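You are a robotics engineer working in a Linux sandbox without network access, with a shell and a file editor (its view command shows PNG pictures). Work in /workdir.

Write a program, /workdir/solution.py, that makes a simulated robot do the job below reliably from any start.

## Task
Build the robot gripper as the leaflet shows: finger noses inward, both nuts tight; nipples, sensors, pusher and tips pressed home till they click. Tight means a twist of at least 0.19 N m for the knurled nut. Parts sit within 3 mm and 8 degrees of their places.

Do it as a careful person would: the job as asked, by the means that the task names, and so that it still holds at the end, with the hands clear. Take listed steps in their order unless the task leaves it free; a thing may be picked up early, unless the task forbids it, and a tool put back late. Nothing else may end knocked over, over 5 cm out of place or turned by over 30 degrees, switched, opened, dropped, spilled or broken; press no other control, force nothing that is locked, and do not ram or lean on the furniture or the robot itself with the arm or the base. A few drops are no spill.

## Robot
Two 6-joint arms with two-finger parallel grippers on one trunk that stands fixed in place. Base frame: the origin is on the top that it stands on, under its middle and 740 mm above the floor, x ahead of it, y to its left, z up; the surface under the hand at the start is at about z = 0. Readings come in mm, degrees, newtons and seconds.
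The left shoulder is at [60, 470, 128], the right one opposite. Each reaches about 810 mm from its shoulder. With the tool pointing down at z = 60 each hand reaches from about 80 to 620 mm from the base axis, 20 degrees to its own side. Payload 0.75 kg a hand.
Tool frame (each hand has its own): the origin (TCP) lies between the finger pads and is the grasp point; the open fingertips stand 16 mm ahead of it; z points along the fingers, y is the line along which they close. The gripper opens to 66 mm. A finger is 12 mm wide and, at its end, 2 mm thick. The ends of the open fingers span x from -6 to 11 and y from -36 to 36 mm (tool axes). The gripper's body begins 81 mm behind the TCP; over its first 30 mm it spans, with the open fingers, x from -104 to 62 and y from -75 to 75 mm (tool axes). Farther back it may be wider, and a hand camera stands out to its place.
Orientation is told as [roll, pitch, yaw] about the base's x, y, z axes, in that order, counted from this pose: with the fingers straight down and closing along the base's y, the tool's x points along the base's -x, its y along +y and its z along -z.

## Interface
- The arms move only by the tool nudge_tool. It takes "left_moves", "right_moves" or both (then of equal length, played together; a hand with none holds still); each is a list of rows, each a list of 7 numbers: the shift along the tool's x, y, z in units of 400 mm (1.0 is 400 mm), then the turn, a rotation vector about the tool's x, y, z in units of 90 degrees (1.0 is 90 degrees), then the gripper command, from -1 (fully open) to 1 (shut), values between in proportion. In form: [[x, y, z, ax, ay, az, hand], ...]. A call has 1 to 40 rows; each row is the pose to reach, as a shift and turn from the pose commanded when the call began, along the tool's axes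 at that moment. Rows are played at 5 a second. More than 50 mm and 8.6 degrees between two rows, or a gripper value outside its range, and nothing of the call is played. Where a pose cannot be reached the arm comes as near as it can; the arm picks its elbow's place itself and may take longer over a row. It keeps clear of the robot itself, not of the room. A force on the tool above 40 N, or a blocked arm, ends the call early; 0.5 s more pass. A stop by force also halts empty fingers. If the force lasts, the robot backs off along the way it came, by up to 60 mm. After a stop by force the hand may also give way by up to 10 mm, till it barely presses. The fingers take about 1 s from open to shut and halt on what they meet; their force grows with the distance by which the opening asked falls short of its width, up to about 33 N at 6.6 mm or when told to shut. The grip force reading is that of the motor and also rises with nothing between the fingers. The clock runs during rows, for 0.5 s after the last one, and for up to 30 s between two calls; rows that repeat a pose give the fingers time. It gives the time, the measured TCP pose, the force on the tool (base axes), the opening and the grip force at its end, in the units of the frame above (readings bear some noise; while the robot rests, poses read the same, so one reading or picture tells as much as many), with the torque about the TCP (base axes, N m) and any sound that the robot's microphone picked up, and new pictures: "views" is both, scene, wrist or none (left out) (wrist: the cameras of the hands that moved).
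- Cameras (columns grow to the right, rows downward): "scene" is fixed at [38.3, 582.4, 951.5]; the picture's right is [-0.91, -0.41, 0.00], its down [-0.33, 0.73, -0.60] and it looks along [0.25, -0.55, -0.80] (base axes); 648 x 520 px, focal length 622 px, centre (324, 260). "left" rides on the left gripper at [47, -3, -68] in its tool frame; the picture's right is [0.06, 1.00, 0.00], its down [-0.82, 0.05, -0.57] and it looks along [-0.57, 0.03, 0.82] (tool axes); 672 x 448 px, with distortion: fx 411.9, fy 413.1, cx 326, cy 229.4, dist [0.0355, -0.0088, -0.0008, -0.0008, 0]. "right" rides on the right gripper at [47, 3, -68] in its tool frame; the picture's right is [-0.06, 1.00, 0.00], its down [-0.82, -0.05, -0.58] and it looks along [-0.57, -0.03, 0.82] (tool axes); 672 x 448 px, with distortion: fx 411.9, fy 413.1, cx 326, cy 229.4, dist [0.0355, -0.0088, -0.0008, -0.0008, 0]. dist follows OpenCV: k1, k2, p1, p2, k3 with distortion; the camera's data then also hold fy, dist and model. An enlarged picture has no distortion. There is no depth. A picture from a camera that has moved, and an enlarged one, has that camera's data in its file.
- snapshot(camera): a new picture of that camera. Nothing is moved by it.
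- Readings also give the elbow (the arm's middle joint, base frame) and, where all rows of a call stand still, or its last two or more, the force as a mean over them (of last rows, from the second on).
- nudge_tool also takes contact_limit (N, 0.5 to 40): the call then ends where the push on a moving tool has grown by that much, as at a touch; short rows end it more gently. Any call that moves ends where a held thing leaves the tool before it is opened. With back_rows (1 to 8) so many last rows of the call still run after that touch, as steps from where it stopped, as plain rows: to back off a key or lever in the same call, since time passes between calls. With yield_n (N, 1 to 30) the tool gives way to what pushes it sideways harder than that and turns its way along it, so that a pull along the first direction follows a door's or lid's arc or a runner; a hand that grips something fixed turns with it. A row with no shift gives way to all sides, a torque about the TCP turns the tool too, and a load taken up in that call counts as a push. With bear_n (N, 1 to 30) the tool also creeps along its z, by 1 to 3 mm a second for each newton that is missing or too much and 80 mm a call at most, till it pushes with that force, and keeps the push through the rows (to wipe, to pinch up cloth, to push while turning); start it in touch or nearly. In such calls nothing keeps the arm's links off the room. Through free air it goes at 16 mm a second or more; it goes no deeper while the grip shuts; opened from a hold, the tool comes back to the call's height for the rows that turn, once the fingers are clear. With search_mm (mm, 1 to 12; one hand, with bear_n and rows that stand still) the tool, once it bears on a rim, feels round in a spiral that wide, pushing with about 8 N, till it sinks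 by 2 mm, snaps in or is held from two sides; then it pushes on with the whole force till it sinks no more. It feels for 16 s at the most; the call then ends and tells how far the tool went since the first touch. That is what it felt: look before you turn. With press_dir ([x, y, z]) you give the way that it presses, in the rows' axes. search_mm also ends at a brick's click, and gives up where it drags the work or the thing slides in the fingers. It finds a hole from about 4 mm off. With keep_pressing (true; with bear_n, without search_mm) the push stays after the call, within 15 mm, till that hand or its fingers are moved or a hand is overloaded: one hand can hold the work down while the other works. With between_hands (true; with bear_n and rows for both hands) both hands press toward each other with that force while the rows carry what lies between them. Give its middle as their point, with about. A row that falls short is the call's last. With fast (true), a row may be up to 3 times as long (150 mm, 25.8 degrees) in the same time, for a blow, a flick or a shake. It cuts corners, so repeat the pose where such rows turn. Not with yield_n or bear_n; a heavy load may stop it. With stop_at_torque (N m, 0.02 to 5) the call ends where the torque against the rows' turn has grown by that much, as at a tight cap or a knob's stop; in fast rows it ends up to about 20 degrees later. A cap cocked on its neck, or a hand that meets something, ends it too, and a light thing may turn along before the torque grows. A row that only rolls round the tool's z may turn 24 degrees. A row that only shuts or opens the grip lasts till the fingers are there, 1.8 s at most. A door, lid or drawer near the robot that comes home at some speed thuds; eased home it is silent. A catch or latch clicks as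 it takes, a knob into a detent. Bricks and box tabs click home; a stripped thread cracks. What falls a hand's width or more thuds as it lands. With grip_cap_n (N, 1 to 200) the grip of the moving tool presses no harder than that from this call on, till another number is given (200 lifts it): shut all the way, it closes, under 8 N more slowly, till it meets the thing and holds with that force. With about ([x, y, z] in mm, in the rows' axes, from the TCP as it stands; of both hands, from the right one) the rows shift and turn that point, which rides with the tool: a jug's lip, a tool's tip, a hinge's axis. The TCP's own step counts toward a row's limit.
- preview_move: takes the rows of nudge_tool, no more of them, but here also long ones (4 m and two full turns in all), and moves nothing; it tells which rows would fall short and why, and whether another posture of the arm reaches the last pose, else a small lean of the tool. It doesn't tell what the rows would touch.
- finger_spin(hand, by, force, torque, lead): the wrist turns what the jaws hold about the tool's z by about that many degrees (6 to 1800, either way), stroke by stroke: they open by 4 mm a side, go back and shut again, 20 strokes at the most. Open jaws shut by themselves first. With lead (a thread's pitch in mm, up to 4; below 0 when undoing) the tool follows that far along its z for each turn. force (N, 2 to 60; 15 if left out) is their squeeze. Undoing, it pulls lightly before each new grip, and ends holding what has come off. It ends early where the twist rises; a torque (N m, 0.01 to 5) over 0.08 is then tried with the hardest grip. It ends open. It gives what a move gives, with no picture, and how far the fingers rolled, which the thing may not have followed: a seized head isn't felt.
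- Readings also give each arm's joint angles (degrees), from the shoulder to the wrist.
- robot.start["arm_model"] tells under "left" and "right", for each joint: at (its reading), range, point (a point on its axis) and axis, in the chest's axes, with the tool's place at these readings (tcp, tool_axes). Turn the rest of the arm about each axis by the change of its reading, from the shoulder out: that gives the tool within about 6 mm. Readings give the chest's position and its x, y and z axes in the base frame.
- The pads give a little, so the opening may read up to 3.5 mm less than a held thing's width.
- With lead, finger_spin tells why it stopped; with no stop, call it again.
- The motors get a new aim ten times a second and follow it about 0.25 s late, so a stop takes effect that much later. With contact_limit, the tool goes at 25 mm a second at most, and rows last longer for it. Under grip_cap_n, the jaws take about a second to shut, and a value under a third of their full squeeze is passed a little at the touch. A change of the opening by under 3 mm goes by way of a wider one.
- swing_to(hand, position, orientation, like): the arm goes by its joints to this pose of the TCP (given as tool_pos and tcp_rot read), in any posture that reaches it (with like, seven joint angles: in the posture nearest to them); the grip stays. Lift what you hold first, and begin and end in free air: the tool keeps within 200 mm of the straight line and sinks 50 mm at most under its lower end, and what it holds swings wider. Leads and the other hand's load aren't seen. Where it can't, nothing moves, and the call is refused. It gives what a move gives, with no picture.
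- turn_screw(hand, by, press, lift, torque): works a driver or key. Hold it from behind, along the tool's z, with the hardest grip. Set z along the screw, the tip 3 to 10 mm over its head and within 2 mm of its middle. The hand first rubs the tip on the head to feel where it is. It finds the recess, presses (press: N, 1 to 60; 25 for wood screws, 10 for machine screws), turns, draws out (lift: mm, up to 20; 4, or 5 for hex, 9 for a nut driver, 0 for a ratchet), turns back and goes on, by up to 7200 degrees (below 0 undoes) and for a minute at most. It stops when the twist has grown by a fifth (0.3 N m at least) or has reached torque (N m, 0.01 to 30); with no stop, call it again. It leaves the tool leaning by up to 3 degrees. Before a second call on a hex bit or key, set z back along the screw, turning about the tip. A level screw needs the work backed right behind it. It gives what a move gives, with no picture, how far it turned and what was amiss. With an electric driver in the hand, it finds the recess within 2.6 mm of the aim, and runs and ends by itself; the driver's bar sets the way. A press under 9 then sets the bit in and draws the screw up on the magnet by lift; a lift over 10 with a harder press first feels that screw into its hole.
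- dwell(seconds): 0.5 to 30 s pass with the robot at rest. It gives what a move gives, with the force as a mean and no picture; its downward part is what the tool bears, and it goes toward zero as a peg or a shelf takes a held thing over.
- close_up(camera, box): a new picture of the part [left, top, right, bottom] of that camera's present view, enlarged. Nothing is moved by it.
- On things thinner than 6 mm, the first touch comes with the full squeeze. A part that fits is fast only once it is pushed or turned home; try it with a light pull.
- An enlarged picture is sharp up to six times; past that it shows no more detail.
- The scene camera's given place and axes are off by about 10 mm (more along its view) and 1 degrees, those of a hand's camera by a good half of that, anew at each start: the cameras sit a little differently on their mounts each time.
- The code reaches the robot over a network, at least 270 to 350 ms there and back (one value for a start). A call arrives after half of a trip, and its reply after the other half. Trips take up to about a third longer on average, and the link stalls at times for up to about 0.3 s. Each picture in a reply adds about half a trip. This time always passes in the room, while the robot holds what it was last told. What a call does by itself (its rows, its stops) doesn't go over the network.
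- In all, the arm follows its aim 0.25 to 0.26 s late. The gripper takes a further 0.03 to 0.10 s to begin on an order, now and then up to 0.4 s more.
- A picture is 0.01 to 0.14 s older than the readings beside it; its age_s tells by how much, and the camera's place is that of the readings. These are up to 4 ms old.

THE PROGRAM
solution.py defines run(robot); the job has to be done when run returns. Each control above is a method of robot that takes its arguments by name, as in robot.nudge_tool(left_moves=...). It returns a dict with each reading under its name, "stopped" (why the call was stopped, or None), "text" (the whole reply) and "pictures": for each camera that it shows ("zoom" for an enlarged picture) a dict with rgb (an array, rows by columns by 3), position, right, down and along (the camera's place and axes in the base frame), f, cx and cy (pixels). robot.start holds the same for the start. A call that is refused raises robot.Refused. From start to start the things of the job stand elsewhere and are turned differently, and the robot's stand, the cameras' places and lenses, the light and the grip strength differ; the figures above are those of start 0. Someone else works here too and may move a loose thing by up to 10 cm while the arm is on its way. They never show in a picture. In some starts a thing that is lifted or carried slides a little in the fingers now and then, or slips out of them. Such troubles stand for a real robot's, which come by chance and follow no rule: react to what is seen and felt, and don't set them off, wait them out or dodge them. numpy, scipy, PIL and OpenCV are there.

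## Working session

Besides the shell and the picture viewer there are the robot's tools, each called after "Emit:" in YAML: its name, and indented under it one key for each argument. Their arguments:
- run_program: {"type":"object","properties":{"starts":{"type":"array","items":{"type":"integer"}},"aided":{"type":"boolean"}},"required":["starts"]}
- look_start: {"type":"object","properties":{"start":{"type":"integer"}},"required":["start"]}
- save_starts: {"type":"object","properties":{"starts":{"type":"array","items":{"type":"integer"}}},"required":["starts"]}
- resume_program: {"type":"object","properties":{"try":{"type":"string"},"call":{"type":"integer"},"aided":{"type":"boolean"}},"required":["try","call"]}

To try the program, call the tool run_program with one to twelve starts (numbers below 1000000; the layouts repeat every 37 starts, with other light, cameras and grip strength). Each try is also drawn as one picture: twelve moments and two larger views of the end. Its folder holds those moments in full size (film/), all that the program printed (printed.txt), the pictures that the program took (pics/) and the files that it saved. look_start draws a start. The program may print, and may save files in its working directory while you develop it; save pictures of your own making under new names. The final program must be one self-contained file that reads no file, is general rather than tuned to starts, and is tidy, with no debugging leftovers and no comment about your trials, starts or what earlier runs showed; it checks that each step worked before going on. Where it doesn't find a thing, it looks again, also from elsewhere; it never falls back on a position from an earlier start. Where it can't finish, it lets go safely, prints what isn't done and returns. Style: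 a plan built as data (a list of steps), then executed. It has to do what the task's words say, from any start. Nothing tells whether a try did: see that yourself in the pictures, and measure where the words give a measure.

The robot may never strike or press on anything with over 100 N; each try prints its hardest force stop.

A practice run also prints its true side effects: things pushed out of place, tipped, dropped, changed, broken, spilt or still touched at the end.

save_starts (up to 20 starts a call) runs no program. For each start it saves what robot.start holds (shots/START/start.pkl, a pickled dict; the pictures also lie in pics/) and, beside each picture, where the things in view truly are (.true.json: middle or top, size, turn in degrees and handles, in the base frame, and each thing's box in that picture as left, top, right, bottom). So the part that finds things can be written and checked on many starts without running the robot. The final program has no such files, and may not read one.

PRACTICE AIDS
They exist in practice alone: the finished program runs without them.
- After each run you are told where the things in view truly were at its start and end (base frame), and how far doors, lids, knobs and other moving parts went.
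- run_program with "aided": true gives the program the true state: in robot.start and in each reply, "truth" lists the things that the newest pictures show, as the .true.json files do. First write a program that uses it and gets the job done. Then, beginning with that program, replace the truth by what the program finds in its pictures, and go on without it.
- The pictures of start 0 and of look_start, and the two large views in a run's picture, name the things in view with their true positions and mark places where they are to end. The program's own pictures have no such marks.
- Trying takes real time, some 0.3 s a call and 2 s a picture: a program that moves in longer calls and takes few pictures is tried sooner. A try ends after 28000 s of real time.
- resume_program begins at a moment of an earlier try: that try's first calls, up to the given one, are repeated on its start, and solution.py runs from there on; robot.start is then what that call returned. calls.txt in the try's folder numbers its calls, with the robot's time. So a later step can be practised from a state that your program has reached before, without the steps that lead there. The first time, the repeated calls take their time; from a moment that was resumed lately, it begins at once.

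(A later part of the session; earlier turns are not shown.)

```bash
cd /workdir && cat src/c_view.py src/d_kin.py
```

```text
# ---------------------------------------------------------------- pictures

def camera_pose(data):
    axes = Rotation.from_matrix(np.transpose([data["right"], data["down"], data["along"]]))
    return pose(data["position"], axes.as_matrix())


class Picture:
    """One picture with its lens; all points are in the camera's frame."""

    def __init__(self, data):
        self.focal = np.array([data["f"], data.get("fy", data["f"])], float)
        self.centre = np.array([data["cx"], data["cy"]], float) - 0.5
        self.dist = np.array(data.get("dist", np.zeros(5)), float)
        self.rgb = np.asarray(data["rgb"])
        self.size = np.array(self.rgb.shape[1::-1])
        self.smooth = cv2.GaussianBlur(self.rgb.astype(np.float32), (0, 0), 0.7)
        steps = length(self.smooth[::3, 2:] - self.smooth[::3, :-2]) / 2
        self.grain = float(np.median(steps)) + 0.35
        self.blocked = np.zeros(self.rgb.shape[:2], bool)
        self._ridges = {}

    def _bend(self, flat):
        k1, k2, p1, p2 = self.dist[:4]
        x, y = flat[..., 0], flat[..., 1]
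        r2 = np.minimum(x * x + y * y, 1.5)
        radial = k1 * r2 + k2 * r2 * r2
        return np.stack([x * radial + 2 * p1 * x * y + p2 * (r2 + 2 * x * x),
                         y * radial + 2 * p2 * x * y + p1 * (r2 + 2 * y * y)], -1)

    def project(self, points):
        flat = points[..., :2] / np.maximum(points[..., 2:], 1.0)
        return (flat + self._bend(flat.clip(-1.2, 1.2))) * self.focal + self.centre

    def rays(self, pixels):
        bent = (np.asarray(pixels, float) - self.centre) / self.focal
        flat = bent - self._bend(bent - self._bend(bent))
        return np.concatenate([flat, np.ones(flat.shape[:-1] + (1,))], -1)

    def shows(self, pixels, margin=3):
        inside = ((pixels >= margin) & (pixels <= self.size - 1 - margin)).all(-1)
        cells = np.clip(pixels.round().astype(int), 0, self.size - 1)
        return inside & ~self.blocked[cells[..., 1], cells[..., 0]]

    def sample(self, pixels, image=None):
        pixels = pixels.astype(np.float32)
        return cv2.remap(self.smooth if image is None else image, pixels[..., 0], pixels[..., 1],
                         cv2.INTER_LINEAR, borderMode=cv2.BORDER_REPLICATE)

    def cover(self, placed, grow=0):
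        """Which pixels the (shape, frame) pairs cover."""
        mask = np.zeros(self.rgb.shape[:2], np.uint8)
        for shape, frame in placed:
            for solid in shape.solids:
                seen = apply(frame, solid)
                if seen[:, 2].max() > 5:
                    corners = self.project(seen).clip(-3e4, 3e4).round().astype(np.int32)
                    cv2.fillConvexPoly(mask, cv2.convexHull(corners), 1)
        brush = cv2.getStructuringElement(cv2.MORPH_ELLIPSE, (2 * abs(grow) + 1,) * 2)
        return (cv2.dilate if grow > 0 else cv2.erode)(mask, brush) > 0

    def outline(self, shape, frame, others=(), gap=4.0):
        """The shape's visible edge points (own frame), their pixels and their normals there."""
        distance = max(length(apply(frame, shape.middle)), 60)
        points, ways = shape.edges(inverse(frame)[:3, 3], gap * distance / self.focal[0])
        seen = apply(frame, points)
        pixels = self.project(seen)
        along = self.project(seen + 0.1 * ways @ frame[:3, :3].T) - pixels
        keep = self.shows(pixels) & (seen[:, 2] > 15)
        keep &= length(along) > 0.02 * self.focal[0] / np.maximum(seen[:, 2], 15)
        for other, other_frame in [(shape, frame), *others]:
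            if keep.any():
                back = inverse(other_frame)
                keep[keep] = ~other.hides(apply(back, seen[keep]), back[:3, 3])
        return points[keep], pixels[keep], unit(along[keep])[:, ::-1] * (1, -1)

    def find_edges(self, pixels, normals, reach):
        """For each pixel: how far along its normal the likeliest edge lies, and how clear it is."""
        if not len(pixels):
            return np.zeros(0), np.zeros(0)
        steps = np.arange(-np.ceil(reach) - 2, np.ceil(reach) + 2.1, 0.5)
        line = pixels[:, None] + steps[:, None] * normals[:, None]
        aside = normals[:, None, ::-1] * (1.3, -1.3)
        profile = (self.sample(line - aside) + self.sample(line) + self.sample(line + aside)) / 3
        slope = length(profile[:, 4:] - profile[:, :-4] + profile[:, 3:-1] - profile[:, 1:-3]) / 3
        before, middle, after, steps = slope[:, :-2], slope[:, 1:-1], slope[:, 2:], steps[3:-3]
        clear = np.maximum(middle / self.grain - 1.0, 0)
        clear = np.where((middle >= before) & (middle > after), clear / (clear + 2.0), 0)
        best = (clear * np.exp(-(steps / reach) ** 2)).argmax(1)
        pick = np.arange(len(pixels)), best
        bend = np.minimum(before[pick] - 2 * middle[pick] + after[pick], -1e-6)
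        fine = np.clip(0.25 * (before[pick] - after[pick]) / bend, -0.3, 0.3)
        return steps[best] + fine, clear[pick]

    @cached_property
    def gradient(self):
        """How sharp an edge each pixel lies on (in grains), and the angle of its normal."""
        dx = cv2.Sobel(self.smooth, -1, 1, 0, scale=1 / 8)
        dy = cv2.Sobel(self.smooth, -1, 0, 1, scale=1 / 8)
        broad = np.hypot(*(length(cv2.GaussianBlur(d, (0, 0), 4)) for d in (dx, dy)))
        even = cv2.GaussianBlur((dx * dx - dy * dy).sum(2), (0, 0), 0.8)
        odd = cv2.GaussianBlur(2 * (dx * dy).sum(2), (0, 0), 0.8)
        return (np.hypot(even, odd) ** 0.5 - broad) / self.grain, np.arctan2(odd, even) / 2

    def ridges(self, scale):
        """For eight directions, a shrunken map of where an edge of that direction is near."""
        if scale not in self._ridges:
            strength, angle = self.gradient
            clear = np.maximum(strength - 0.8, 0) * ~self.blocked
            clear = clear / (clear + 1.0)
            maps = []
            for index in range(8):
                layer = clear * np.maximum(np.cos(2 * angle - np.float32(index * np.pi / 4)), 0) ** 2
                layer = cv2.GaussianBlur(layer, (0, 0), 0.7)
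                layer = cv2.dilate(layer, np.ones((2 * scale - 1,) * 2))[::scale, ::scale]
                maps.append(cv2.GaussianBlur(layer, (0, 0), 0.7))
            maps = np.array(maps)
            self._ridges[scale] = maps - 0.5 * np.roll(maps, 4, 0)
        return self._ridges[scale]

    def likely_shifts(self, shape, frame, radius, scale=1, others=(), count=3):
        """The best (score, pixel shift) pairs for laying the shape's edges on the picture's."""
        _, pixels, normals = self.outline(shape, frame, others, 2.0 + scale)
        if len(pixels) < 8:
            return []
        skip = len(pixels) // 250 + 1
        pixels, normals = pixels[::skip], normals[::skip]
        span = int(min(radius, 200) / scale) + 1
        cells = (pixels / scale).round().astype(int)
        low, high = cells.min(0) - span, cells.max(0) + span + 1
        maps = self.ridges(scale)
        window = np.zeros((8, *(high - low)[::-1]), np.float32)
        part = maps[:, max(low[1], 0):high[1], max(low[0], 0):high[0]]
        left, top = np.maximum(-low, 0)
        window[:, top:top + part.shape[1], left:left + part.shape[2]] = part
        layers = (np.arctan2(normals[:, 1], normals[:, 0]) * 8 / np.pi).round().astype(int) % 8
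        side = 2 * span + 1
        score = sum(window[layer, y:y + side, x:x + side]
                    for layer, (x, y) in zip(layers, cells - span - low)) / len(cells)
        rows, columns = np.nonzero(score >= cv2.dilate(score, np.ones((5, 5))))
        order = np.argsort(-score[rows, columns])[:count]
        return [(float(score[rows[i], columns[i]]), scale * (np.array([columns[i], rows[i]]) - span))
                for i in order]

    def swung(self, frame, point, shift):
        """The frame turned about the camera so that its point moves by so many pixels."""
        seen = apply(frame, point)
        pixel = self.project(seen).clip(0, self.size)
        return pose(rotation=turn_onto(unit(self.rays(pixel)), unit(self.rays(pixel + shift)))) @ frame

    def match(self, shape, frame, reach, others=(), gap=4.0):
        points, pixels, normals = self.outline(shape, frame, others, gap)
        offsets, clear = self.find_edges(pixels, normals, reach)
        return Match(self, frame, points, pixels + offsets[:, None] * normals, normals, clear)

    def fit(self, shape, frame, slack, reaches=(6, 4, 2.5, 1.5), others=(), anchor=None):
        """Lays the shape on the picture's edges; slack is the covariance of the anchor."""
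        anchor = frame if anchor is None else anchor
        hold = np.linalg.inv(slack)
        for reach in reaches:
            match = self.match(shape, frame, reach, others)
            if len(match.points) < 6:
                break
            for _ in range(3):
                stiffness, pull = match.equations(frame, reach)
                frame = nudged(frame, np.linalg.solve(
                    stiffness + hold, pull - hold @ twist_between(anchor, frame)))
        return self.match(shape, frame, 1.5, others)

    def seek(self, shape, frame, slack, others=(), yaws=None, tries=2):
        """The best match of the shape within three deviations of where it is expected."""
        zoom = self.focal[0] / max(apply(frame, shape.middle)[2], 60)
        radius = 3 * np.sqrt(np.linalg.eigvalsh(slack[:3, :3])[-1]) * zoom
        scale = int(np.clip(min(radius / 12, shape.radius * zoom / 20), 1, 4))
        step = np.degrees((2 + 2 * scale) / (shape.radius * zoom))
        span = min(2.5 * np.sqrt(slack[5, 5]), 180) if yaws is None else yaws / 2
        count = 0 if shape.is_round else round(span / step)
        guesses = []
        for yaw in np.arange(-count, count + 1) * step:
            turned = frame @ flat_pose(0, 0, 0, yaw)
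            guesses += [(score, turned, shift)
                        for score, shift in self.likely_shifts(shape, turned, radius, scale, others, 2)]
        best = self.fit(shape, frame, slack, (3, 2, 1.5), others)
        for _, turned, shift in sorted(guesses, key=lambda guess: -guess[0])[:tries]:
            reaches = (12, 8, 5, 3, 2, 1.5)[4 - scale:]
            match = self.fit(shape, self.swung(turned, shape.middle, shift), slack, reaches, others, turned)
            best = max(best, match, key=lambda option: option.evidence)
        return best


@dataclass
class Match:
    """Edge points of a shape laid at a frame, each paired with an edge of the picture."""
    picture: Picture
    frame: np.ndarray
    points: np.ndarray
    found: np.ndarray
    normals: np.ndarray
    clear: np.ndarray

    def errors(self, frame):
        pixels = self.picture.project(apply(frame, self.points))
        return ((self.found - pixels) * self.normals).sum(1)

    def equations(self, frame, reach):
        """Normal equations for a twist of the shape along its own axes."""
        seen = apply(frame, self.points)
        across = self.normals * self.picture.focal / seen[:, 2:]
        push = np.c_[across, -(across * seen[:, :2]).sum(1) / seen[:, 2]] @ frame[:3, :3]
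        slopes = np.c_[push, np.cross(self.points, push) * RAD]
        errors = self.errors(frame)
        scatter = 0.2 + 0.25 * reach
        weights = self.clear / (1 + (errors / scatter) ** 2) ** 1.5 / (1.5 * scatter) ** 2
        return slopes.T @ (slopes * weights[:, None]), slopes.T @ (weights * errors)

    def sighting(self):
        """The frame that the picture alone tells, and how firmly it tells each of six ways."""
        stiffness, pull = self.equations(self.frame, 1.5)
        return nudged(self.frame, np.linalg.solve(stiffness + 0.1 * np.eye(6), pull)), stiffness

    @cached_property
    def quality(self):
        """The share of the expected edges that the picture bears out."""
        if len(self.points) < 6:
            return 0.0
        near = np.exp(-0.5 * (self.errors(self.frame) / 0.9) ** 2)
        return float(np.mean(np.minimum(self.clear / 0.35, 1) * near))

    @property
    def evidence(self):
        return (self.quality - 0.4) * np.sqrt(len(self.points))


# ---------------------------------------------------------------- arm kinematics

TOOL_DOWN = np.diag([-1.0, 1.0, -1.0])
UPPER_ARM = np.array([59.55, 0.0, 300.0])
FOREARM = 300.0
HAND = 199.7
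JOINT_AXES = np.array([(0, 0, 1), (0, 1, 0), (0, 1, 0), (0, 0, 1), (0, 1, 0), (0, 0, 1)], float)
LINKS = np.array([(0, 0, 0), UPPER_ARM, (0, 0, FOREARM), (0, 0, 0), (0, 0, 0), (0, 0, HAND)])
JOINT_LOW = np.array([-150, -90, 22, -100, 12, -171])
JOINT_HIGH = np.array([150, 67, 168, 100, 122, 171])


def tool_rotation(yaw, lean=0.0):
    """The tool pointing down, its camera looking along yaw, its fingers leaning that way."""
    return turn((0, 0, yaw)) @ turn((0, -lean, 0)) @ TOOL_DOWN


class Chain:
    """The six joints of one arm."""

    def __init__(self, shoulder):
        self.shoulder = np.asarray(shoulder, float)

    def walk(self, joints):
        """The tool's pose, and a point on each joint's axis with that axis."""
        rotation, point, points, axes = np.eye(3), self.shoulder, [], []
        for angle, axis, link in zip(joints, JOINT_AXES, LINKS):
            points.append(point)
            axes.append(rotation @ axis)
            rotation = rotation @ turn(axis * angle)
            point = point + rotation @ link
        return pose(point, rotation), np.array(points), np.array(axes)

    def tool(self, joints):
        return self.walk(joints)[0]

    def levers(self, joints):
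        """Each joint's torque (N m) for a force of one newton on the tool, by base axis."""
        tool, points, axes = self.walk(joints)
        return np.cross(axes, tool[:3, 3] - points) / 1000

    def joints(self, tool):
        """The elbow-up posture for a pose; beyond reach, the arm stretched toward it."""
        wrist = tool[:3, 3] - HAND * tool[:3, 2] - self.shoulder
        upper, bend = length(UPPER_ARM), np.arctan2(UPPER_ARM[0], UPPER_ARM[2])
        elbow = np.arccos(np.clip((wrist @ wrist - upper ** 2 - FOREARM ** 2)
                                  / (2 * upper * FOREARM), -1, 1))
        lift = (np.arctan2(length(wrist[:2]), wrist[2])
                - np.arctan2(FOREARM * np.sin(elbow), upper + FOREARM * np.cos(elbow)))
        arm = np.degrees([np.arctan2(wrist[1], wrist[0]), lift - bend, elbow + bend])
        rest = turn((0, -arm[1] - arm[2], 0)) @ turn((0, 0, -arm[0])) @ tool[:3, :3]
        return np.r_[arm, np.degrees([np.arctan2(rest[1, 2], rest[0, 2]),
                                      np.arccos(np.clip(rest[2, 2], -1, 1)),
                                      np.arctan2(rest[2, 1], -rest[2, 0])])]

    def weight(self, joints):
        """The torque (N m) that the arm's own weight puts on each joint."""
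        tool, points, axes = self.walk(joints)
        torques = np.zeros(6)
        for centre, mass, carriers in (((points[1] + points[2]) / 2, 0.8, 2),
                                       ((points[2] + points[3]) / 2, 0.7, 3),
                                       (points[3] + 90 * tool[:3, 2], 0.9, 6)):
            torques[:carriers] -= np.cross(axes, centre - points)[:carriers, 2] * mass * 9.81e-3
        return torques


def jaws_shape(opening):
    """The gripper's fingers in the tool's frame, with the edges that outline them to the camera."""
    blade = np.array([(-25.7, 6.6, -50), (-1.9, -0.08, 15.47), (8.11, -0.08, 15.47),
                      (8.11, 1.53, 15.47), (14.15, 15.12, -15), (21.1, 30.7, -50),
                      (-1.9, 1.53, 15.47), (-25.7, 30.7, -50), (21.1, 6.6, -50)])
    root = np.array([(x, y, z) for x, z in ((16, -30), (26, -46), (-20, -30), (26, -55))
                     for y in (12, 70)])
    shape = Shape()
    for side in (1, -1):
        corners = (blade + (0, opening / 2, 0)) * (1, side, 1)
        shape.lines += zip(corners[:4], corners[1:5])
        shape.solid(corners).solid((root + (0, opening / 2, 0)) * (1, side, 1))
    return shape


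class TrueChain(Chain):
    """An arm with the errors that its readings do not show.

    These are six joint offsets, the give of four joints under weight, the sideways offset of the
    last joint, and the twist of the camera on its mount.
    """

    DOUBTS = np.r_[[3.0] * 6, 0.1, 0.2, 0.3, 0.3, 1.5, 1.5, 4, 5, 7, 0.5, 0.5, 0.5]

    def __init__(self, shoulder, mount):
        super().__init__(shoulder)
        self.given_mount = mount
        self.errors = np.zeros(len(self.DOUBTS))

    @property
    def mount(self):
        return nudged(self.given_mount, self.errors[12:])

    def _bent(self, joints):
        return self.errors[:6] + np.r_[0, self.errors[6:10], 0] * self.weight(joints)

    def _offset(self, roll):
        return turn((0, 0, -roll)) @ np.r_[self.errors[10:12], 0]

    def true_tool(self, joints):
        """Where the tool is at these readings."""
        true = joints + self._bent(joints)
        return self.tool(true) @ pose(self._offset(true[5]))

    def readings_for(self, tool):
        """What the joints read when the tool truly is at this pose."""
        true = self.joints(tool @ pose(-self._offset(self.joints(tool)[5])))
        return true - self._bent(true - self._bent(true - self._bent(true)))

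    def camera(self, joints):
        return self.true_tool(joints) @ self.mount

    def camera_slopes(self, joints):
        """The camera's twist for one unit of each error."""
        true = joints + self._bent(joints)
        _, points, axes = self.walk(true)
        turns = retell(self.camera(joints)) @ np.c_[np.cross(points, axes) * RAD, axes].T
        aside = retell(flat_pose(0, 0, 0, true[5]) @ self.mount)[:, :2]
        return np.c_[turns, (turns * self.weight(joints))[:, 1:5], aside, np.eye(6)]
```

```bash
cd /workdir && cat src/e_world.py src/g_survey.py
```

```text
# ---------------------------------------------------------------- the map of the table

JITTER = spread(0.3, 0.3, 0.3, 0.1, 0.1, 0.1)
FLAT = [0, 1, 5]


@dataclass(eq=False)
class Thing:
    """Something on the table; `evidence` tells how well the pictures bore it out."""
    kind: str
    place: np.ndarray
    shape: Shape = None
    evidence: float = 0.0

    def __post_init__(self):
        self.shape = self.shape or SHAPES[self.kind]

    @property
    def body(self):
        return self.place @ self.shape.rest

    @property
    def spot(self):
        return self.place[:2, 3]

    def distances(self, points):
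        return self.shape.distances(apply(inverse(self.place), points))


class Shot(Picture):
    """A picture of a hand camera, with the readings that go with it."""

    def __init__(self, data, chain, joints, opening):
        super().__init__(data)
        self.chain, self.joints = chain, joints
        self.jaws = jaws_shape(opening)
        self.blocked = self.cover([(self.jaws, inverse(chain.mount))], 5)
        self.sightings = {}
        self.refresh()

    def refresh(self):
        self.camera = self.chain.camera(self.joints)
        self.slopes = self.chain.camera_slopes(self.joints)

    def frame(self, thing):
        return inverse(self.camera) @ thing.place

    def ground(self, pixels, height=0.0):
        """Where the pixels' rays come down to this height."""
        rays = self.rays(pixels) @ self.camera[:3, :3].T
        return self.camera[:3, 3] + rays * (height - self.camera[2, 3]) / np.minimum(rays[..., 2:], -0.05)

    def share(self, thing):
        """How much of the thing lies in the free part of the picture."""
        seen = apply(self.frame(thing), thing.shape.creases(4.0)[:, :3])
        return float(np.mean(self.shows(self.project(seen)) & (seen[:, 2] > 15)))

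    def before(self, thing, things):
        """The (shape, frame) pairs of the things that may hide some of this one."""
        ray = apply(self.frame(thing), thing.shape.middle)
        others = [(other.shape, self.frame(other)) for other in things if other is not thing]
        return [(shape, frame) for shape, frame in others
                if length(np.cross(unit(ray), apply(frame, shape.middle))) < shape.radius + thing.shape.radius]

    @cached_property
    def grey(self):
        """The colour of the bare table."""
        return np.median(self.smooth[::4, ::4][~self.blocked[::4, ::4]], 0)

    def coloured_like(self, kind, mask):
        """The share of the masked pixels that have the colour of this kind of thing."""
        logs = np.log((self.smooth[mask] + 8) / (self.grey + 8))
        tint = np.array(TINTS.get(kind, (0, 0)))
        alike = length(logs[:, :2] - logs[:, 1:] - tint) < 0.15 + 0.35 * length(tint)
        if kind in ("cover", "rack", "pusher"):
            alike &= logs[:, 1] > -0.1 if kind == "pusher" else logs[:, 1] < -0.2
        return alike.sum() / max(len(alike), 1)

    def blobs(self, things, gap):
        """The clusters of edges on the table that none of the things explains."""
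        busy = (self.gradient[0] > 2.0) & ~self.blocked
        busy &= ~self.cover([(thing.shape, self.frame(thing)) for thing in things], 5)
        _, labels, stats, _ = cv2.connectedComponentsWithStats(busy.astype(np.uint8))
        busy &= stats[labels, cv2.CC_STAT_AREA] > 10
        brush = cv2.getStructuringElement(cv2.MORPH_ELLIPSE, (gap, gap))
        count, labels = cv2.connectedComponents(cv2.dilate(busy.astype(np.uint8), brush))
        for label in range(1, count):
            mask = busy & (labels == label)
            pixels = np.argwhere(mask)[:, ::-1]
            points = self.ground(pixels, 15)
            slant = length(points - self.camera[:3, 3]) / self.camera[2, 3]
            usable = (slant < 1.75) & (abs(points[:, 0] - 320) < 400) & (abs(points[:, 1]) < 600)
            if usable.sum() > 40:
                spot, radius = cv2.minEnclosingCircle(points[usable, :2].astype(np.float32))
                whole = self.shows(np.argwhere(labels == label)[:, ::-1], 1).all()
                yield Blob(self, mask, np.array(spot), radius, slant.mean() + (not whole))


@dataclass
class Blob:
    shot: Shot
    mask: np.ndarray
    spot: np.ndarray
    radius: float
    awkwardness: float


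class Map:
    """The places of the things and the errors of the arms, fitted to all sightings together."""

    def __init__(self, chains):
        self.chains = list(chains)
        self.things, self.shots, self.jaw_sightings = [], [], []
        self.counts = {**LARGE, **SMALL}
        self.built = SHAPES["flange"]
        self.fixtures = [Thing("trunk", pose())]
        self.fixtures += [Thing("mount", flat_pose(*chain.shoulder[:2])) for chain in self.chains]
        self.adjust()

    def columns(self):
        sizes = [len(chain.errors) for chain in self.chains] + [3] * len(self.things)
        blocks = np.split(np.arange(sum(sizes)), np.cumsum(sizes)[:-1])
        return dict(zip(self.chains + self.things, blocks)), sum(sizes)

    def adjust(self, rounds=2):
        self.index, size = self.columns()
        for _ in range(rounds):
            stiffness, pull = np.eye(size) / 30 ** 2, np.zeros(size)
            for columns, slopes, weights, errors in self._terms():
                stiffness[np.ix_(columns, columns)] += slopes.T @ weights @ slopes
                pull[columns] += slopes.T @ weights @ errors
            self.covariance = np.linalg.inv(stiffness)
            step = self.covariance @ pull
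            for chain in self.chains:
                chain.errors = chain.errors + step[self.index[chain]]
            for thing in self.things:
                x, y, yaw = step[self.index[thing]]
                thing.place = thing.place @ flat_pose(x, y, 0, yaw)
            for shot in self.shots:
                shot.refresh()

    def _terms(self):
        for chain in self.chains:
            yield self.index[chain], np.eye(len(chain.errors)), np.diag(chain.DOUBTS ** -2), -chain.errors
        for chain, frame, weights in self.jaw_sightings:
            yield (self.index[chain][12:], -retell(inverse(chain.mount)), weights,
                   twist_between(inverse(chain.mount), frame))
        for shot in self.shots:
            if shot.sightings:
                yield self._shot_term(shot)

    def _shot_term(self, shot):
        things = list(shot.sightings)
        by_camera = np.vstack([-retell(shot.frame(thing)) for thing in things])
        errors = [twist_between(shot.frame(thing), shot.sightings[thing][0]) for thing in things]
        trust = [shot.sightings[thing][1] for thing in things]
        weights = block_diag(*trust)
        for _ in range(3):
            gain = np.linalg.solve(by_camera.T @ weights @ by_camera + np.linalg.inv(JITTER), by_camera.T @ weights)
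            rests = errors - (by_camera @ gain @ np.ravel(errors)).reshape(-1, 6)
            reduced = weights - weights @ by_camera @ gain
            weights = block_diag(*(own / (1 + rest @ own @ rest / 30) for own, rest in zip(trust, rests)))
        columns = np.concatenate([self.index[item] for item in [shot.chain] + things])
        slopes = np.c_[by_camera @ shot.slopes, np.kron(np.eye(len(things)), np.eye(6)[:, FLAT])]
        return columns, slopes, reduced, np.ravel(errors)

    def slack(self, shot, thing, shift=0.5, yaw=0.5):
        """The covariance of where the thing is expected in the shot, if it may be so far off."""
        by_camera = -retell(shot.frame(thing))
        columns, slopes = self.index[shot.chain], by_camera @ shot.slopes
        if thing in self.index:
            columns, slopes = np.r_[columns, self.index[thing]], np.c_[slopes, np.eye(6)[:, FLAT]]
        return (slopes @ self.covariance[np.ix_(columns, columns)] @ slopes.T
                + by_camera @ JITTER @ by_camera.T + spread(shift, shift, 0.1, 0.05, 0.05, yaw))

    def see_jaws(self, data, chain, opening):
        """Finds from the fingers' outline how the camera sits on its mount."""
        picture, shape = Picture(data), jaws_shape(opening)
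        anchor = inverse(chain.mount)
        slack = retell(anchor) @ spread(*chain.DOUBTS[12:]) @ retell(anchor).T
        fits = []
        for depth in range(-15, 16, 5):
            frame = shifted(anchor, (0, 0, depth))
            for _, shift in picture.likely_shifts(shape, frame, 70, 3, count=1):
                moved = shifted(frame, np.r_[shift * frame[2, 3] / picture.focal, 0])
                fits.append(picture.fit(shape, moved, slack, (14, 10, 6, 4, 2.5, 1.5), anchor=anchor))
        best = max(fits, key=lambda match: match.quality)
        if best.quality > 0.5:
            self.jaw_sightings.append((chain, *best.sighting()))
            self.adjust()

    @property
    def everything(self):
        return self.things + self.fixtures

    def match(self, shot, thing, shift=1.0, yaw=1.0):
        """Looks for the thing where the map expects it."""
        return shot.seek(thing.shape, shot.frame(thing), self.slack(shot, thing, shift, yaw),
                         shot.before(thing, self.everything))

    def sight(self, shot, thing):
        shot.sightings.pop(thing, None)
        if shot.share(thing) > (0.3 if thing.kind in LARGE else 0.7):
            found = self.match(shot, thing)
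            if found.quality > 0.6:
                shot.sightings[thing] = found.sighting()

    def of_kind(self, kind):
        return [thing for thing in self.things if thing.kind == kind]

    def missing(self, kinds):
        return [kind for kind in kinds if len(self.of_kind(kind)) < self.counts[kind]]

    def is_free(self, spot):
        point = np.array([[*spot, 5.0]])
        return all(thing.distances(point)[0] > 5 for thing in self.everything)

    def guess(self, blob, kind, shape):
        """The best match of this shape to the blob, or None if it is no such thing."""
        shot, mixed = blob.shot, len(shape.members) > 1
        if blob.radius < 0.35 * shape.radius or shot.coloured_like(kind, blob.mask) < 0.03:
            return None
        trial = Thing(kind, flat_pose(*blob.spot), shape)
        slack = self.slack(shot, trial, min(abs(blob.radius - shape.radius), 90) / 3 + 3, 10)
        yaws = 360 if abs(shape.rest[2, 2]) < 0.99 else SYMMETRY.get(kind, 0)
        match = shot.seek(shape, shot.frame(trial), slack, shot.before(trial, self.everything), yaws, 4)
        trial.place = shot.camera @ match.frame
        colour = shot.coloured_like(kind, shot.cover([(shape, match.frame)], -1) & ~shot.blocked)
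        shown = shot.share(trial) * len(match.points) / (len(shot.outline(shape, match.frame)[0]) + 1)
        likely = match.quality > (0.7 if kind in LARGE and not mixed else 0.55) and (mixed or colour > 0.4)
        if likely and shown > 0.65 and length(trial.spot - blob.spot) < blob.radius + 5:
            return match
        return None

    def discover_large(self, shot):
        for kind in self.missing(LARGE):
            shape = self.built if kind == "flange" else SHAPES[kind]
            for blob in shot.blobs(self.everything, 25):
                match = self.guess(blob, kind, shape)
                if match:
                    self.things.append(Thing(kind, levelled(shot.camera @ match.frame), shape))
                    if shot in self.shots:
                        shot.sightings[self.things[-1]] = match.sighting()
                        self.adjust()
                    break

    def identify(self, blob, forms, shots):
        """The thing that explains the blob best, judged in several shots; None if there is none."""
        options = []
        for kind, shape in forms:
            match = self.guess(blob, kind, shape)
            if match:
                thing = Thing(kind, levelled(blob.shot.camera @ match.frame), shape)
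                views = [shot for shot in shots if shot is not blob.shot and shot.share(thing) > 0.9]
                views.sort(key=lambda shot: length(shot.camera[:2, 3] - thing.spot))
                matches = [self.match(shot, thing, 1, 2) for shot in views[:3]]
                matches = [match] + [view for view in matches if len(view.points) > 10]
                thing.evidence = np.mean([view.evidence for view in matches])
                log2('    ?', blob.spot.round(), round(blob.radius), kind, round(lean_of(shape.rest)), thing.spot.round(), round(thing.evidence, 1), [round(view.quality, 2) for view in matches])
                if np.mean([view.quality for view in matches]) > 0.58:
                    options.append(thing)
        return max(options, key=lambda option: option.evidence, default=None)

    def discover_small(self, shots, forms):
        """Explains the blobs by these (kind, shape) pairs; of too many of a kind the best are kept."""
        blobs = [blob for shot in shots for blob in shot.blobs(self.everything, 9)]
        for blob in sorted(blobs, key=lambda blob: blob.awkwardness + blob.radius / 100):
            if blob.radius < 70 and self.is_free(blob.spot):
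                thing = self.identify(blob, forms, shots)
                if thing and self.is_free(thing.spot):
                    self.things.append(thing)
        for kind in SMALL:
            for thing in sorted(self.of_kind(kind), key=lambda thing: -thing.evidence)[self.counts[kind]:]:
                self.things.remove(thing)

    def discover_missing(self, shots):
        for _ in range(2):
            forms = [(kind, shape) for kind in self.missing(SMALL) for shape in rests(kind)]
            if forms:
                self.discover_small(shots, forms)

    def study(self):
        """Finds the large things, which calibrate the arms, and then the small ones."""
        for shot in self.shots * 2:
            for thing in self.things:
                if thing not in shot.sightings:
                    self.sight(shot, thing)
            self.adjust(2 if shot.sightings else 1)
            self.discover_large(shot)
        leaflet = self.fixtures[-1]
        views = sorted(self.shots, key=lambda shot: -shot.share(leaflet))[:7]
        twists = [twist_between(shot.frame(leaflet), shot.seek(
            leaflet.shape, shot.frame(leaflet), spread(8, 8, 0.5, 0.1, 0.1, 1.5)).frame) for shot in views]
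        leaflet.place = levelled(nudged(leaflet.place, np.median(twists, 0)))
        self.discover_small(self.shots, [(kind, SHAPES[kind]) for kind in SMALL])
        self.discover_missing(self.shots)
        for shot, thing in itertools.product(self.shots, self.things):
            self.sight(shot, thing)
        self.adjust(3)
        self.shots = []

    def review(self, shots):
        """Forgets the things that these shots do not bear out, and looks in them for all that are missing."""
        for thing in list(self.things):
            views = [self.match(shot, thing) for shot in shots
                     if shot.share(thing) > (0.5 if thing.kind in LARGE else 0.9)]
            qualities = [view.quality for view in views if len(view.points) > 15]
            if qualities and np.mean(qualities) < 0.5:
                log('    forget', thing.kind, thing.spot.round(), np.round(qualities, 2))
                self.things.remove(thing)
        for shot in shots:
            self.discover_large(shot)
        self.discover_missing(shots)

    def find_leaflet(self, data):
        picture, shape, camera = Picture(data), SHAPES["leaflet"], camera_pose(data)
        best = max((picture.seek(shape, inverse(camera) @ flat_pose(x, y), spread(25, 25, 10, 1, 1, 4))
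                    for x in (470, 560, 650) for y in (-200, -100, 0, 100, 200, 300)),
                   key=lambda match: match.evidence)
        place = camera @ best.frame
        ray = place[:3, 3] - camera[:3, 3]
        self.fixtures.append(Thing("leaflet", levelled(shifted(place, -ray * place[2, 3] / ray[2]))))

SURVEY = [(180, 15, 0, -15), (300, -5, 30, -15), (360, 5, 0, 0), (360, 25, -30, -15), (420, 35, 30, -15),
          (420, 35, -30, -15), (440, 48, -60, 10), (420, 55, -30, -15), (300, 45, -150, -15),
          (300, 65, 0, 0), (470, 65, 120, -15), (360, 65, 150, -15), (300, 45, 120, -15),
          (240, 35, 150, -15)]
PARKED = (200, 0)


def survey(robot, arms):
    table = Map(arm.chain for arm in arms)
    for arm in arms:
        arm.swing(arm.polar(*PARKED))
    table.find_leaflet(robot.snapshot(camera="scene")["pictures"]["scene"])
    for arm in arms:
        table.see_jaws(robot.snapshot(camera=arm.side)["pictures"][arm.side], arm.chain, arm.opening)
        for view in SURVEY:
            arm.swing(arm.polar(*view))
            table.shots.append(arm.look())
        arm.swing(arm.polar(*PARKED))
    table.study()
    return table
```

```bash
cd /workdir && cat src/f_arm.py src/h_plan.py
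```

```text
# ---------------------------------------------------------------- moving an arm

TRAVEL_HEIGHT = 200.0
SAG = np.array([0.0, 0.15, 0.145, 1.0, 1.0, 1.0])  # degrees for one N m of the arm's own weight
GIVE = np.array([0.27, 0.25, 0.3, 0.55, 0.55, 0.55])  # degrees that a joint yields to one N m more
ROW_UNITS = np.array([400, 400, 400, 90, 90, 90])
WIDEST = 66.0


class Mishap(Exception):
    """Something did not go as planned; the step has to be taken up again."""


class Arm:
    """One arm, told in true poses; it allows for the sag, the give and the friction of its joints."""

    def __init__(self, robot, side):
        self.robot, self.side = robot, side
        self.sign = 1 if side == "left" else -1
        mount = inverse(self._read_tool(robot.start)) @ camera_pose(robot.start["pictures"][side])
        self.chain = TrueChain((60, 470 * self.sign, 128), mount)
        self.asked, self.gripped, self.load = WIDEST, 0.0, 0.0
        self.ways = np.zeros(6)
        self.heard = ""
        self._note(robot.start)
        self.aim = self.joints

    def _read_tool(self, reply):
        rotation = Rotation.from_euler("xyz", reply[self.side + "_tcp_rot"], degrees=True)
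        return pose(reply[self.side + "_tool_pos"], rotation.as_matrix() @ TOOL_DOWN)

    def _note(self, reply):
        read = self._read_tool(reply)
        self.reply = reply
        self.joints = self.chain.joints(read)
        self.opening = reply[self.side + "_opening"]
        self.twist = -read[:3, 2] @ reply[self.side + "_ft_torque"]
        self.heard += reply.get("heard") or ""

    def _call(self, control, **arguments):
        try:
            self._note(getattr(self.robot, control)(**arguments))
        except self.robot.Refused as refusal:
            raise Mishap(f"a move was refused ({refusal})") from None
        if self.reply["stopped"]:
            self.aim = self.joints
        if self.opening < self.gripped - 3.5:
            raise Mishap("the part slipped out of the fingers")
        if self.reply["stopped"]:
            raise Mishap(self.reply["stopped"])

    def _send(self, twists, **options):
        grip = float(np.clip(1 - 2 * self.asked / WIDEST, -1, 1))
        rows = [(twist / ROW_UNITS).tolist() + [grip] for twist in twists]
        self._call("nudge_tool", **{self.side + "_moves": rows}, **options)

    @property
    def tool(self):
        return self.chain.true_tool(self.joints)

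    def polar(self, radius, bearing, yaw=0.0, lean=0.0, height=235.0):
        """A pose told from the shoulder, with angles counted toward the other arm."""
        place = self.chain.shoulder + turn((0, 0, -self.sign * bearing)) @ (radius, 0, 0)
        return pose((*place[:2], height), tool_rotation(-self.sign * (bearing + yaw), lean))

    def margin(self, tool):
        """How many degrees the tightest joint has to spare at this pose."""
        joints = self.chain.readings_for(tool)
        return min((joints - JOINT_LOW).min(), (JOINT_HIGH - joints).min())

    def raised(self, tool, height):
        """The pose so much higher, and drawn in as far as the arm's reach asks."""
        tool = shifted(tool, UP * max(height, 0))
        inward = unit((self.chain.shoulder - tool[:3, 3]) * (1, 1, 0))
        while self.chain.readings_for(tool)[2] < JOINT_LOW[2] + 2:
            tool = shifted(tool, 2 * inward)
        return tool

    def lead(self, joints, push=0.0):
        """How far the aim has to be ahead of joints that go on their ways and push down so hard."""
        weight = self.chain.weight(joints)
        friction = np.array([0.3, 0.17 + 0.083 * abs(weight[1]), 0.45, 0.1, 0.06, 0.25])
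        borne = (push - self.load) * self.chain.levers(joints)[:, 2]
        return friction * self.ways - SAG * weight - GIVE * borne

    def swing(self, tool):
        joints = self.chain.readings_for(tool)
        self.ways = np.sign(joints - self.joints)
        aim = joints + self.lead(joints)
        goal = self.chain.tool(aim)
        angles = Rotation.from_matrix(goal[:3, :3] @ TOOL_DOWN).as_euler("xyz", degrees=True)
        like = np.insert(aim * (-self.sign, 1, 1, -self.sign, 1, -self.sign), 2, 0)
        self._call("swing_to", hand=self.side, position=goal[:3, 3].tolist(),
                   orientation=angles.tolist(), like=like.tolist())
        self.aim = aim + self.joints - joints

    def play(self, path, push=0.0, free=1.0, **options):
        """Plays a row for each set of joint readings.

        Of what the joints miss in the end, the share `free` is laid to the arm and the rest to a touch.
        """
        start, last, twists = self.chain.tool(self.aim), self.joints, [np.zeros(6)]
        for index, joints in enumerate(path):
            moving = abs(joints - last) > 0.03
            self.ways = np.where(moving, np.sign(joints - last), self.ways)
            last = np.where(moving, joints, last)
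            if push:
                self.ways[1:3] = 1
            aim = joints + self.lead(joints, push * min((index + 1) / min(len(path), 4), 1))
            twist = twist_between(start, self.chain.tool(aim))
            step = twist - twists[-1]
            count = int(max(length(step[:3]) / 48, length(step[3:]) / 8)) + 1
            twists += list(np.linspace(twists[-1], twist, count + 1)[1:])
        self._send(twists[1:], **options)
        self.aim = aim + free * (self.joints - path[-1])

    def glide(self, tool, step=25.0, **options):
        """A straight move through free air."""
        start = self.tool
        twist = twist_between(start, tool)
        count = min(int(max(length(twist[:3]) / step, length(twist[3:]) / 6)) + 1, 30)
        path = [self.chain.readings_for(nudged(start, twist * (index + 1) / count))
                for index in range(count)]
        self.play(path + path[-1:], **options)

    def miss(self, tool, point):
        return apply(tool, point) - apply(self.tool, point)

    def steer(self, tool, point, rub=0.0, **options):
        """A short move of the tool's point, then a spiral of radius `rub` made by the wrist.

        The wrist also does the work of heavy joints that would have to turn back.
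        """
        wanted = np.r_[self.miss(tool, point), turn_vector(tool @ inverse(self.tool))]
        if length(wanted[:3]) > 30 or length(wanted[3:]) > 12:
            raise Mishap("the hand does not get there")
        true = self.chain.joints(self.tool)
        _, points, axes = self.chain.walk(true)
        slopes = np.c_[np.cross(axes, apply(self.tool, point) - points) * RAD, axes].T
        care = np.array([1, 1, 0.4, 1, 1, 1])
        onward = np.r_[self.ways[:3], 0, 0, 0]
        for bounds in (np.where(onward > 0, 0, -20), np.where(onward < 0, 0, 20)), (-20, 20):
            best = lsq_linear(slopes * care[:, None], wanted * care, bounds, method="bvls")
            if best.cost < 0.6:
                break
        goal = self.joints + best.x
        path = list(np.linspace(self.joints, goal, int(length(wanted[:3]) / 4) + 3)[1:])
        for row in np.arange(1, 6.5 * rub):
            circling = np.array([np.cos(0.9 * row), np.sin(0.9 * row), 0.35 * np.sin(0.55 * row)])
            wrist = np.linalg.solve(slopes[FLAT, 3:], circling * (1 + row / 6.5 * (1 - 1 / rub)))
            path.append(goal + np.r_[0, 0, 0, wrist])
        self.play(path + [goal] * bool(rub), **options)

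    def press(self, push, **options):
        """Pushes straight down on what the hand or its load touches."""
        self.ways = np.zeros(6)
        self.play([self.joints] * 6, push, free=0, **options)

    def relax(self):
        """Takes all push off the hand, so that it stays where it is when the fingers open."""
        self.ways, self.load = np.zeros(6), 0.0
        self.play([self.joints] * 2, free=0)

    def roll(self, by, rests=0, **options):
        """Turns the last joint alone."""
        count = int(abs(by) / 20) + 1
        angles = np.r_[np.arange(1, count + 1) * by / count, [by] * rests]
        self._send(np.outer(angles, (0, 0, 0, 0, 0, 1)), **options)
        self.ways[5] = np.sign(by)
        self.aim = self.aim + (0, 0, 0, 0, 0, by)

    def set_jaws(self, opening, **options):
        self.asked, self.gripped = opening, 0.0
        self._send([np.zeros(6)], **options)

    def look(self):
        if self.side not in self.reply["pictures"]:
            self._send([np.zeros(6)], views="wrist")
        return Shot(self.reply["pictures"][self.side], self.chain, self.joints, self.opening)


# ---------------------------------------------------------------- choosing grasps

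PINCH = np.array([2.5, 0.0, 11.5])  # where the pads meet a part, in the tool's frame
HOVER = 40.0
SLIGHT_LEANS = (0, 10, 20)
ALL_LEANS = (0, 12, -12, 24, -24, 35, -35, 44, -44, 50)


@dataclass(frozen=True)
class Hold:
    """Where a part may be pinched: a point, the width there and the ways the camera may face."""
    point: tuple
    width: float
    yaws: tuple = tuple(range(0, 360, 15))
    cost: float = 0.0


HOLDS = {
    "sensor": [Hold((0, 0, 18), 14)],
    "nipple": [Hold((0, 0, 16.5), 14.9, tuple(range(0, 360, 60))),
               Hold((0, 0, 16.5), 17.2, tuple(range(30, 360, 60)), 4.0)],
    "ring": [Hold((0, 0, 6), 26)],
    "pin": [Hold((0, 0, 21.5), 8)],
    "housing": [Hold((0, 0, 16), 46, (0, 180))],
    "piston": [Hold((0, 0, 22), 12)],
    "guide": [Hold((0, 0, 8), 46, (0, 180))],
    "slide": [Hold((0, 0, 19), 14, (0, 90, 180, 270))],
    "cover": [Hold((0, 0, 5.8), 46, (0, 180))],
    "pusher": [Hold((0, 0, 7.5), 18)],
    "nut": [Hold((0, 0, 12), 26)],
    "finger": [Hold((0, 0, 24), 24, (0, 180)), Hold((4.35, 0, 35), 32.7, (90, 270), 0.5)],
    "tip": [Hold((0, 0, 10), 16)],
}


@cache
def hand_shape(opening):
    """All of the hand that may touch something: fingers, camera, body and wrist."""
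    shape = Shape()
    for blade in jaws_shape(opening).solids[::2]:
        shape.solid(blade)
    for side in (1, -1):
        shape.prism(rectangle(50, 38, 0, side * (opening / 2 + 27)), -81, -27)
    shape.prism(rectangle(44, 44, 48), -115, -54)
    shape.prism(rectangle(84, 154), -150, -78)
    shape.prism(rectangle(70, 54, -71), -145, -84)
    return shape.prism(rectangle(110, 110), -260, -150)


def gap_between(shape, place, things):
    """The least distance of the shape at this place from any of the things, up to 30."""
    gap, back, corners = 30.0, inverse(place), apply(place, shape.corners)
    for thing in things:
        middle = apply(thing.place, thing.shape.middle)
        if shape.distances(apply(back, [middle]))[0] - thing.shape.radius < gap:
            edges = apply(back @ thing.place, thing.shape.creases(4.0)[:, :3])
            gap = min(gap, shape.distances(edges).min(), thing.distances(corners).min())
    return gap


def clearance(tool):
    """How high the lowest corner of the hand is over the table."""
    return apply(tool, hand_shape(0).corners)[:, 2].min()


@dataclass
class Carry:
    """One move of a part: the arm, the tool's pose in the part's frame, and how the part is left."""
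    arm: Arm
    grasp: np.ndarray
    width: float
    goal: Thing
    cost: float


def cheapest(carries):
    return min(filter(None, carries), key=lambda carry: carry.cost, default=None)


def alike(thing):
    """The thing in each turn in which it looks and works the same."""
    step = SYMMETRY.get(thing.kind, 15) if abs(thing.body[2, 2]) > 0.99 else 360
    return [replace(thing, place=thing.place @ flat_pose(0, 0, 0, yaw)) for yaw in range(0, 360, step)]


def grasps(thing, leans):
    """(Tool pose in the part's frame, width, cost) of each way to take it with level jaws."""
    for hold, lean in itertools.product(HOLDS[thing.kind], leans):
        for yaw in hold.yaws:
            across = thing.body[:3, :3] @ turn((0, 0, yaw))[:, 1]
            rotation = tool_rotation(np.degrees(np.arctan2(-across[0], across[1])), lean)
            tool = pose(apply(thing.body, hold.point), rotation) @ pose(-PINCH)
            rise = max(thing.place[2, 3] + 1.0 - clearance(tool), 0)
            if abs(across[2]) < 0.05 and rise < 4:
                yield inverse(thing.body) @ shifted(tool, UP * rise), hold.width, hold.cost + abs(lean) / 12


def more_upright(thing):
    """The shapes in which a tipped part may be let go so that it ends nearer to upright."""
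    upright, down = SHAPES[thing.kind], -thing.shape.rest[2, :3]
    shapes = [shape for shape in rests(thing.kind) if lean_of(shape.rest) < lean_of(thing.body) - 40]
    if down[2] < 0.99:
        side = unit(down * (1, 1, 0))
        foot = upright.corners[upright.corners[:, 2] < 0.5] - upright.centre_of_mass
        slant = 0.5 * np.arctan2((foot @ side).max(), upright.centre_of_mass[2])
        shapes.append(tipped(upright, side * np.sin(slant) - UP * np.cos(slant)))
    return sorted(shapes, key=lambda shape: lean_of(shape.rest))


class Planner:
    """Weighs the ways to move one thing among the others."""

    def __init__(self, table, thing):
        self.thing = thing
        self.obstacles = [other for other in table.everything if other is not thing]
        self.known = {}

    def strain(self, arm, tool, opening, lift=HOVER):
        """How awkward the pose is; infinite where the arm cannot go there and that much higher."""
        key = arm.side, opening, lift, (tool.round(2) + 0.0).tobytes()
            self.known[key] = np.inf
            joints = arm.chain.joints(tool)
            if joints[2] > JOINT_LOW[2] and abs(joints[3]) < JOINT_HIGH[3] + 10 and clearance(tool) > 0:
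                margin = min(arm.margin(tool), arm.margin(shifted(tool, UP * lift)))
                gap = gap_between(hand_shape(opening), tool, self.obstacles) if margin > 0 else 0
                if gap > 1.5:
                    stretch = max(62 - joints[2], 0)
                    self.known[key] = 15 / (margin + 4) + 8 / gap + stretch / 5 + abs(joints[5]) / 300

    def carry(self, arm, thing, goals, lift=HOVER, leans=ALL_LEANS):
        """The easiest carry of the thing to one of the goals, or None."""
        best = Carry(arm, None, 0, None, np.inf)
        for grasp, width, cost in grasps(thing, leans):
            start = cost + self.strain(arm, thing.body @ grasp, width + 14) if cost < best.cost - 1 else np.inf
            for goal in goals if start < best.cost - 0.5 else []:
                total = start + self.strain(arm, goal.body @ grasp, width + 8, lift)
                if total < best.cost:
                    best = Carry(arm, grasp, width, goal, total)
        return best if best.goal else None

    def free_spots(self, giver, taker):
        """Bare spots of the table that suit both arms, the best first."""
        grid = np.array([(x, y, 5.0) for x in range(60, 560, 12) for y in range(-540, 541, 12)])
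        room = np.min([other.distances(grid) for other in self.obstacles], 0)
        room -= length(self.thing.shape.corners[:, :2]).max()
        far_giver, far_taker = (length(grid[:, :2] - arm.chain.shoulder[:2]) for arm in (giver, taker))
        wanted = 45 if self.thing.body[2, 2] > 0.99 else 150
        score = (np.minimum(room, wanted) - 0.5 * np.maximum(far_taker - 520, 0)
                 - 0.2 * np.maximum(far_giver - 540, 0) - 0.02 * length(grid[:, :2] - self.thing.spot)
                 - 0.5 * np.maximum(170 - length(grid[:, :2]), 0))
        usable = (room > 14) & (far_taker < 580) & (far_giver < 660) & (np.minimum(far_giver, far_taker) > 280)
        for _ in range(10):
            if usable.any():
                spot = grid[np.where(usable, score, -np.inf).argmax()]
                usable &= length(grid - spot) > 40
                yield spot[:2]

    def turned(self, spot, shape, step=30):
        """The thing in this shape at the spot, in each turn that makes a difference."""
        span = SYMMETRY.get(self.thing.kind, 1) if abs(shape.rest[2, 2]) > 0.99 else 360
        return [Thing(self.thing.kind, flat_pose(*spot, 0, yaw), shape) for yaw in range(0, span, step)]

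    def relay(self, giver, taker, onward):
        """The giver's carry to a spot from where the taker can go on; onward(taker, thing) plans that."""
        found = []
        if length(self.thing.spot - giver.chain.shoulder[:2]) < 740:
            for spot in self.free_spots(giver, taker):
                for stop in self.turned(spot, self.thing.shape):
                    second = onward(taker, stop)
                    first = second and self.carry(giver, self.thing, alike(stop))
                    if first:
                        found.append(replace(first, cost=first.cost + second.cost + 1))
                if len({tuple(carry.goal.spot) for carry in found}) >= 3:
                    break
        return cheapest(found)

    def first_carry(self, arms, takers, onward, easy):
        """The carry that `onward` plans if it is easy; else the better of it and a way by another spot."""
        direct = cheapest(onward(arm, self.thing) for arm in takers)
        if direct and direct.cost < easy:
            return direct
        return cheapest([direct] + [self.relay(giver, taker, onward) for giver in arms for taker in takers])

    def toward_seat(self, arms, seats, lift):
        def onward(arm, thing):
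            return self.carry(arm, thing, seats, lift, SLIGHT_LEANS)

        takers = [arm for arm in arms if length(seats[0].spot - arm.chain.shoulder[:2]) < 640]
        return self.first_carry(arms, takers, onward, 6)

    def toward_upright(self, arms):
        shapes = more_upright(self.thing)
        spots = {arm: list(self.free_spots(arm, arm))[:4] for arm in arms}

        def onward(arm, thing):
            for shape in shapes:
                goals = [goal for spot in spots[arm] for stop in self.turned(spot, shape, 15) for goal in alike(stop)]
                carry = self.carry(arm, thing, goals)
                if carry:
                    return replace(carry, cost=carry.cost + lean_of(shape.rest) / 10)
            return None

        return self.first_carry(arms, arms, onward, 25)
```

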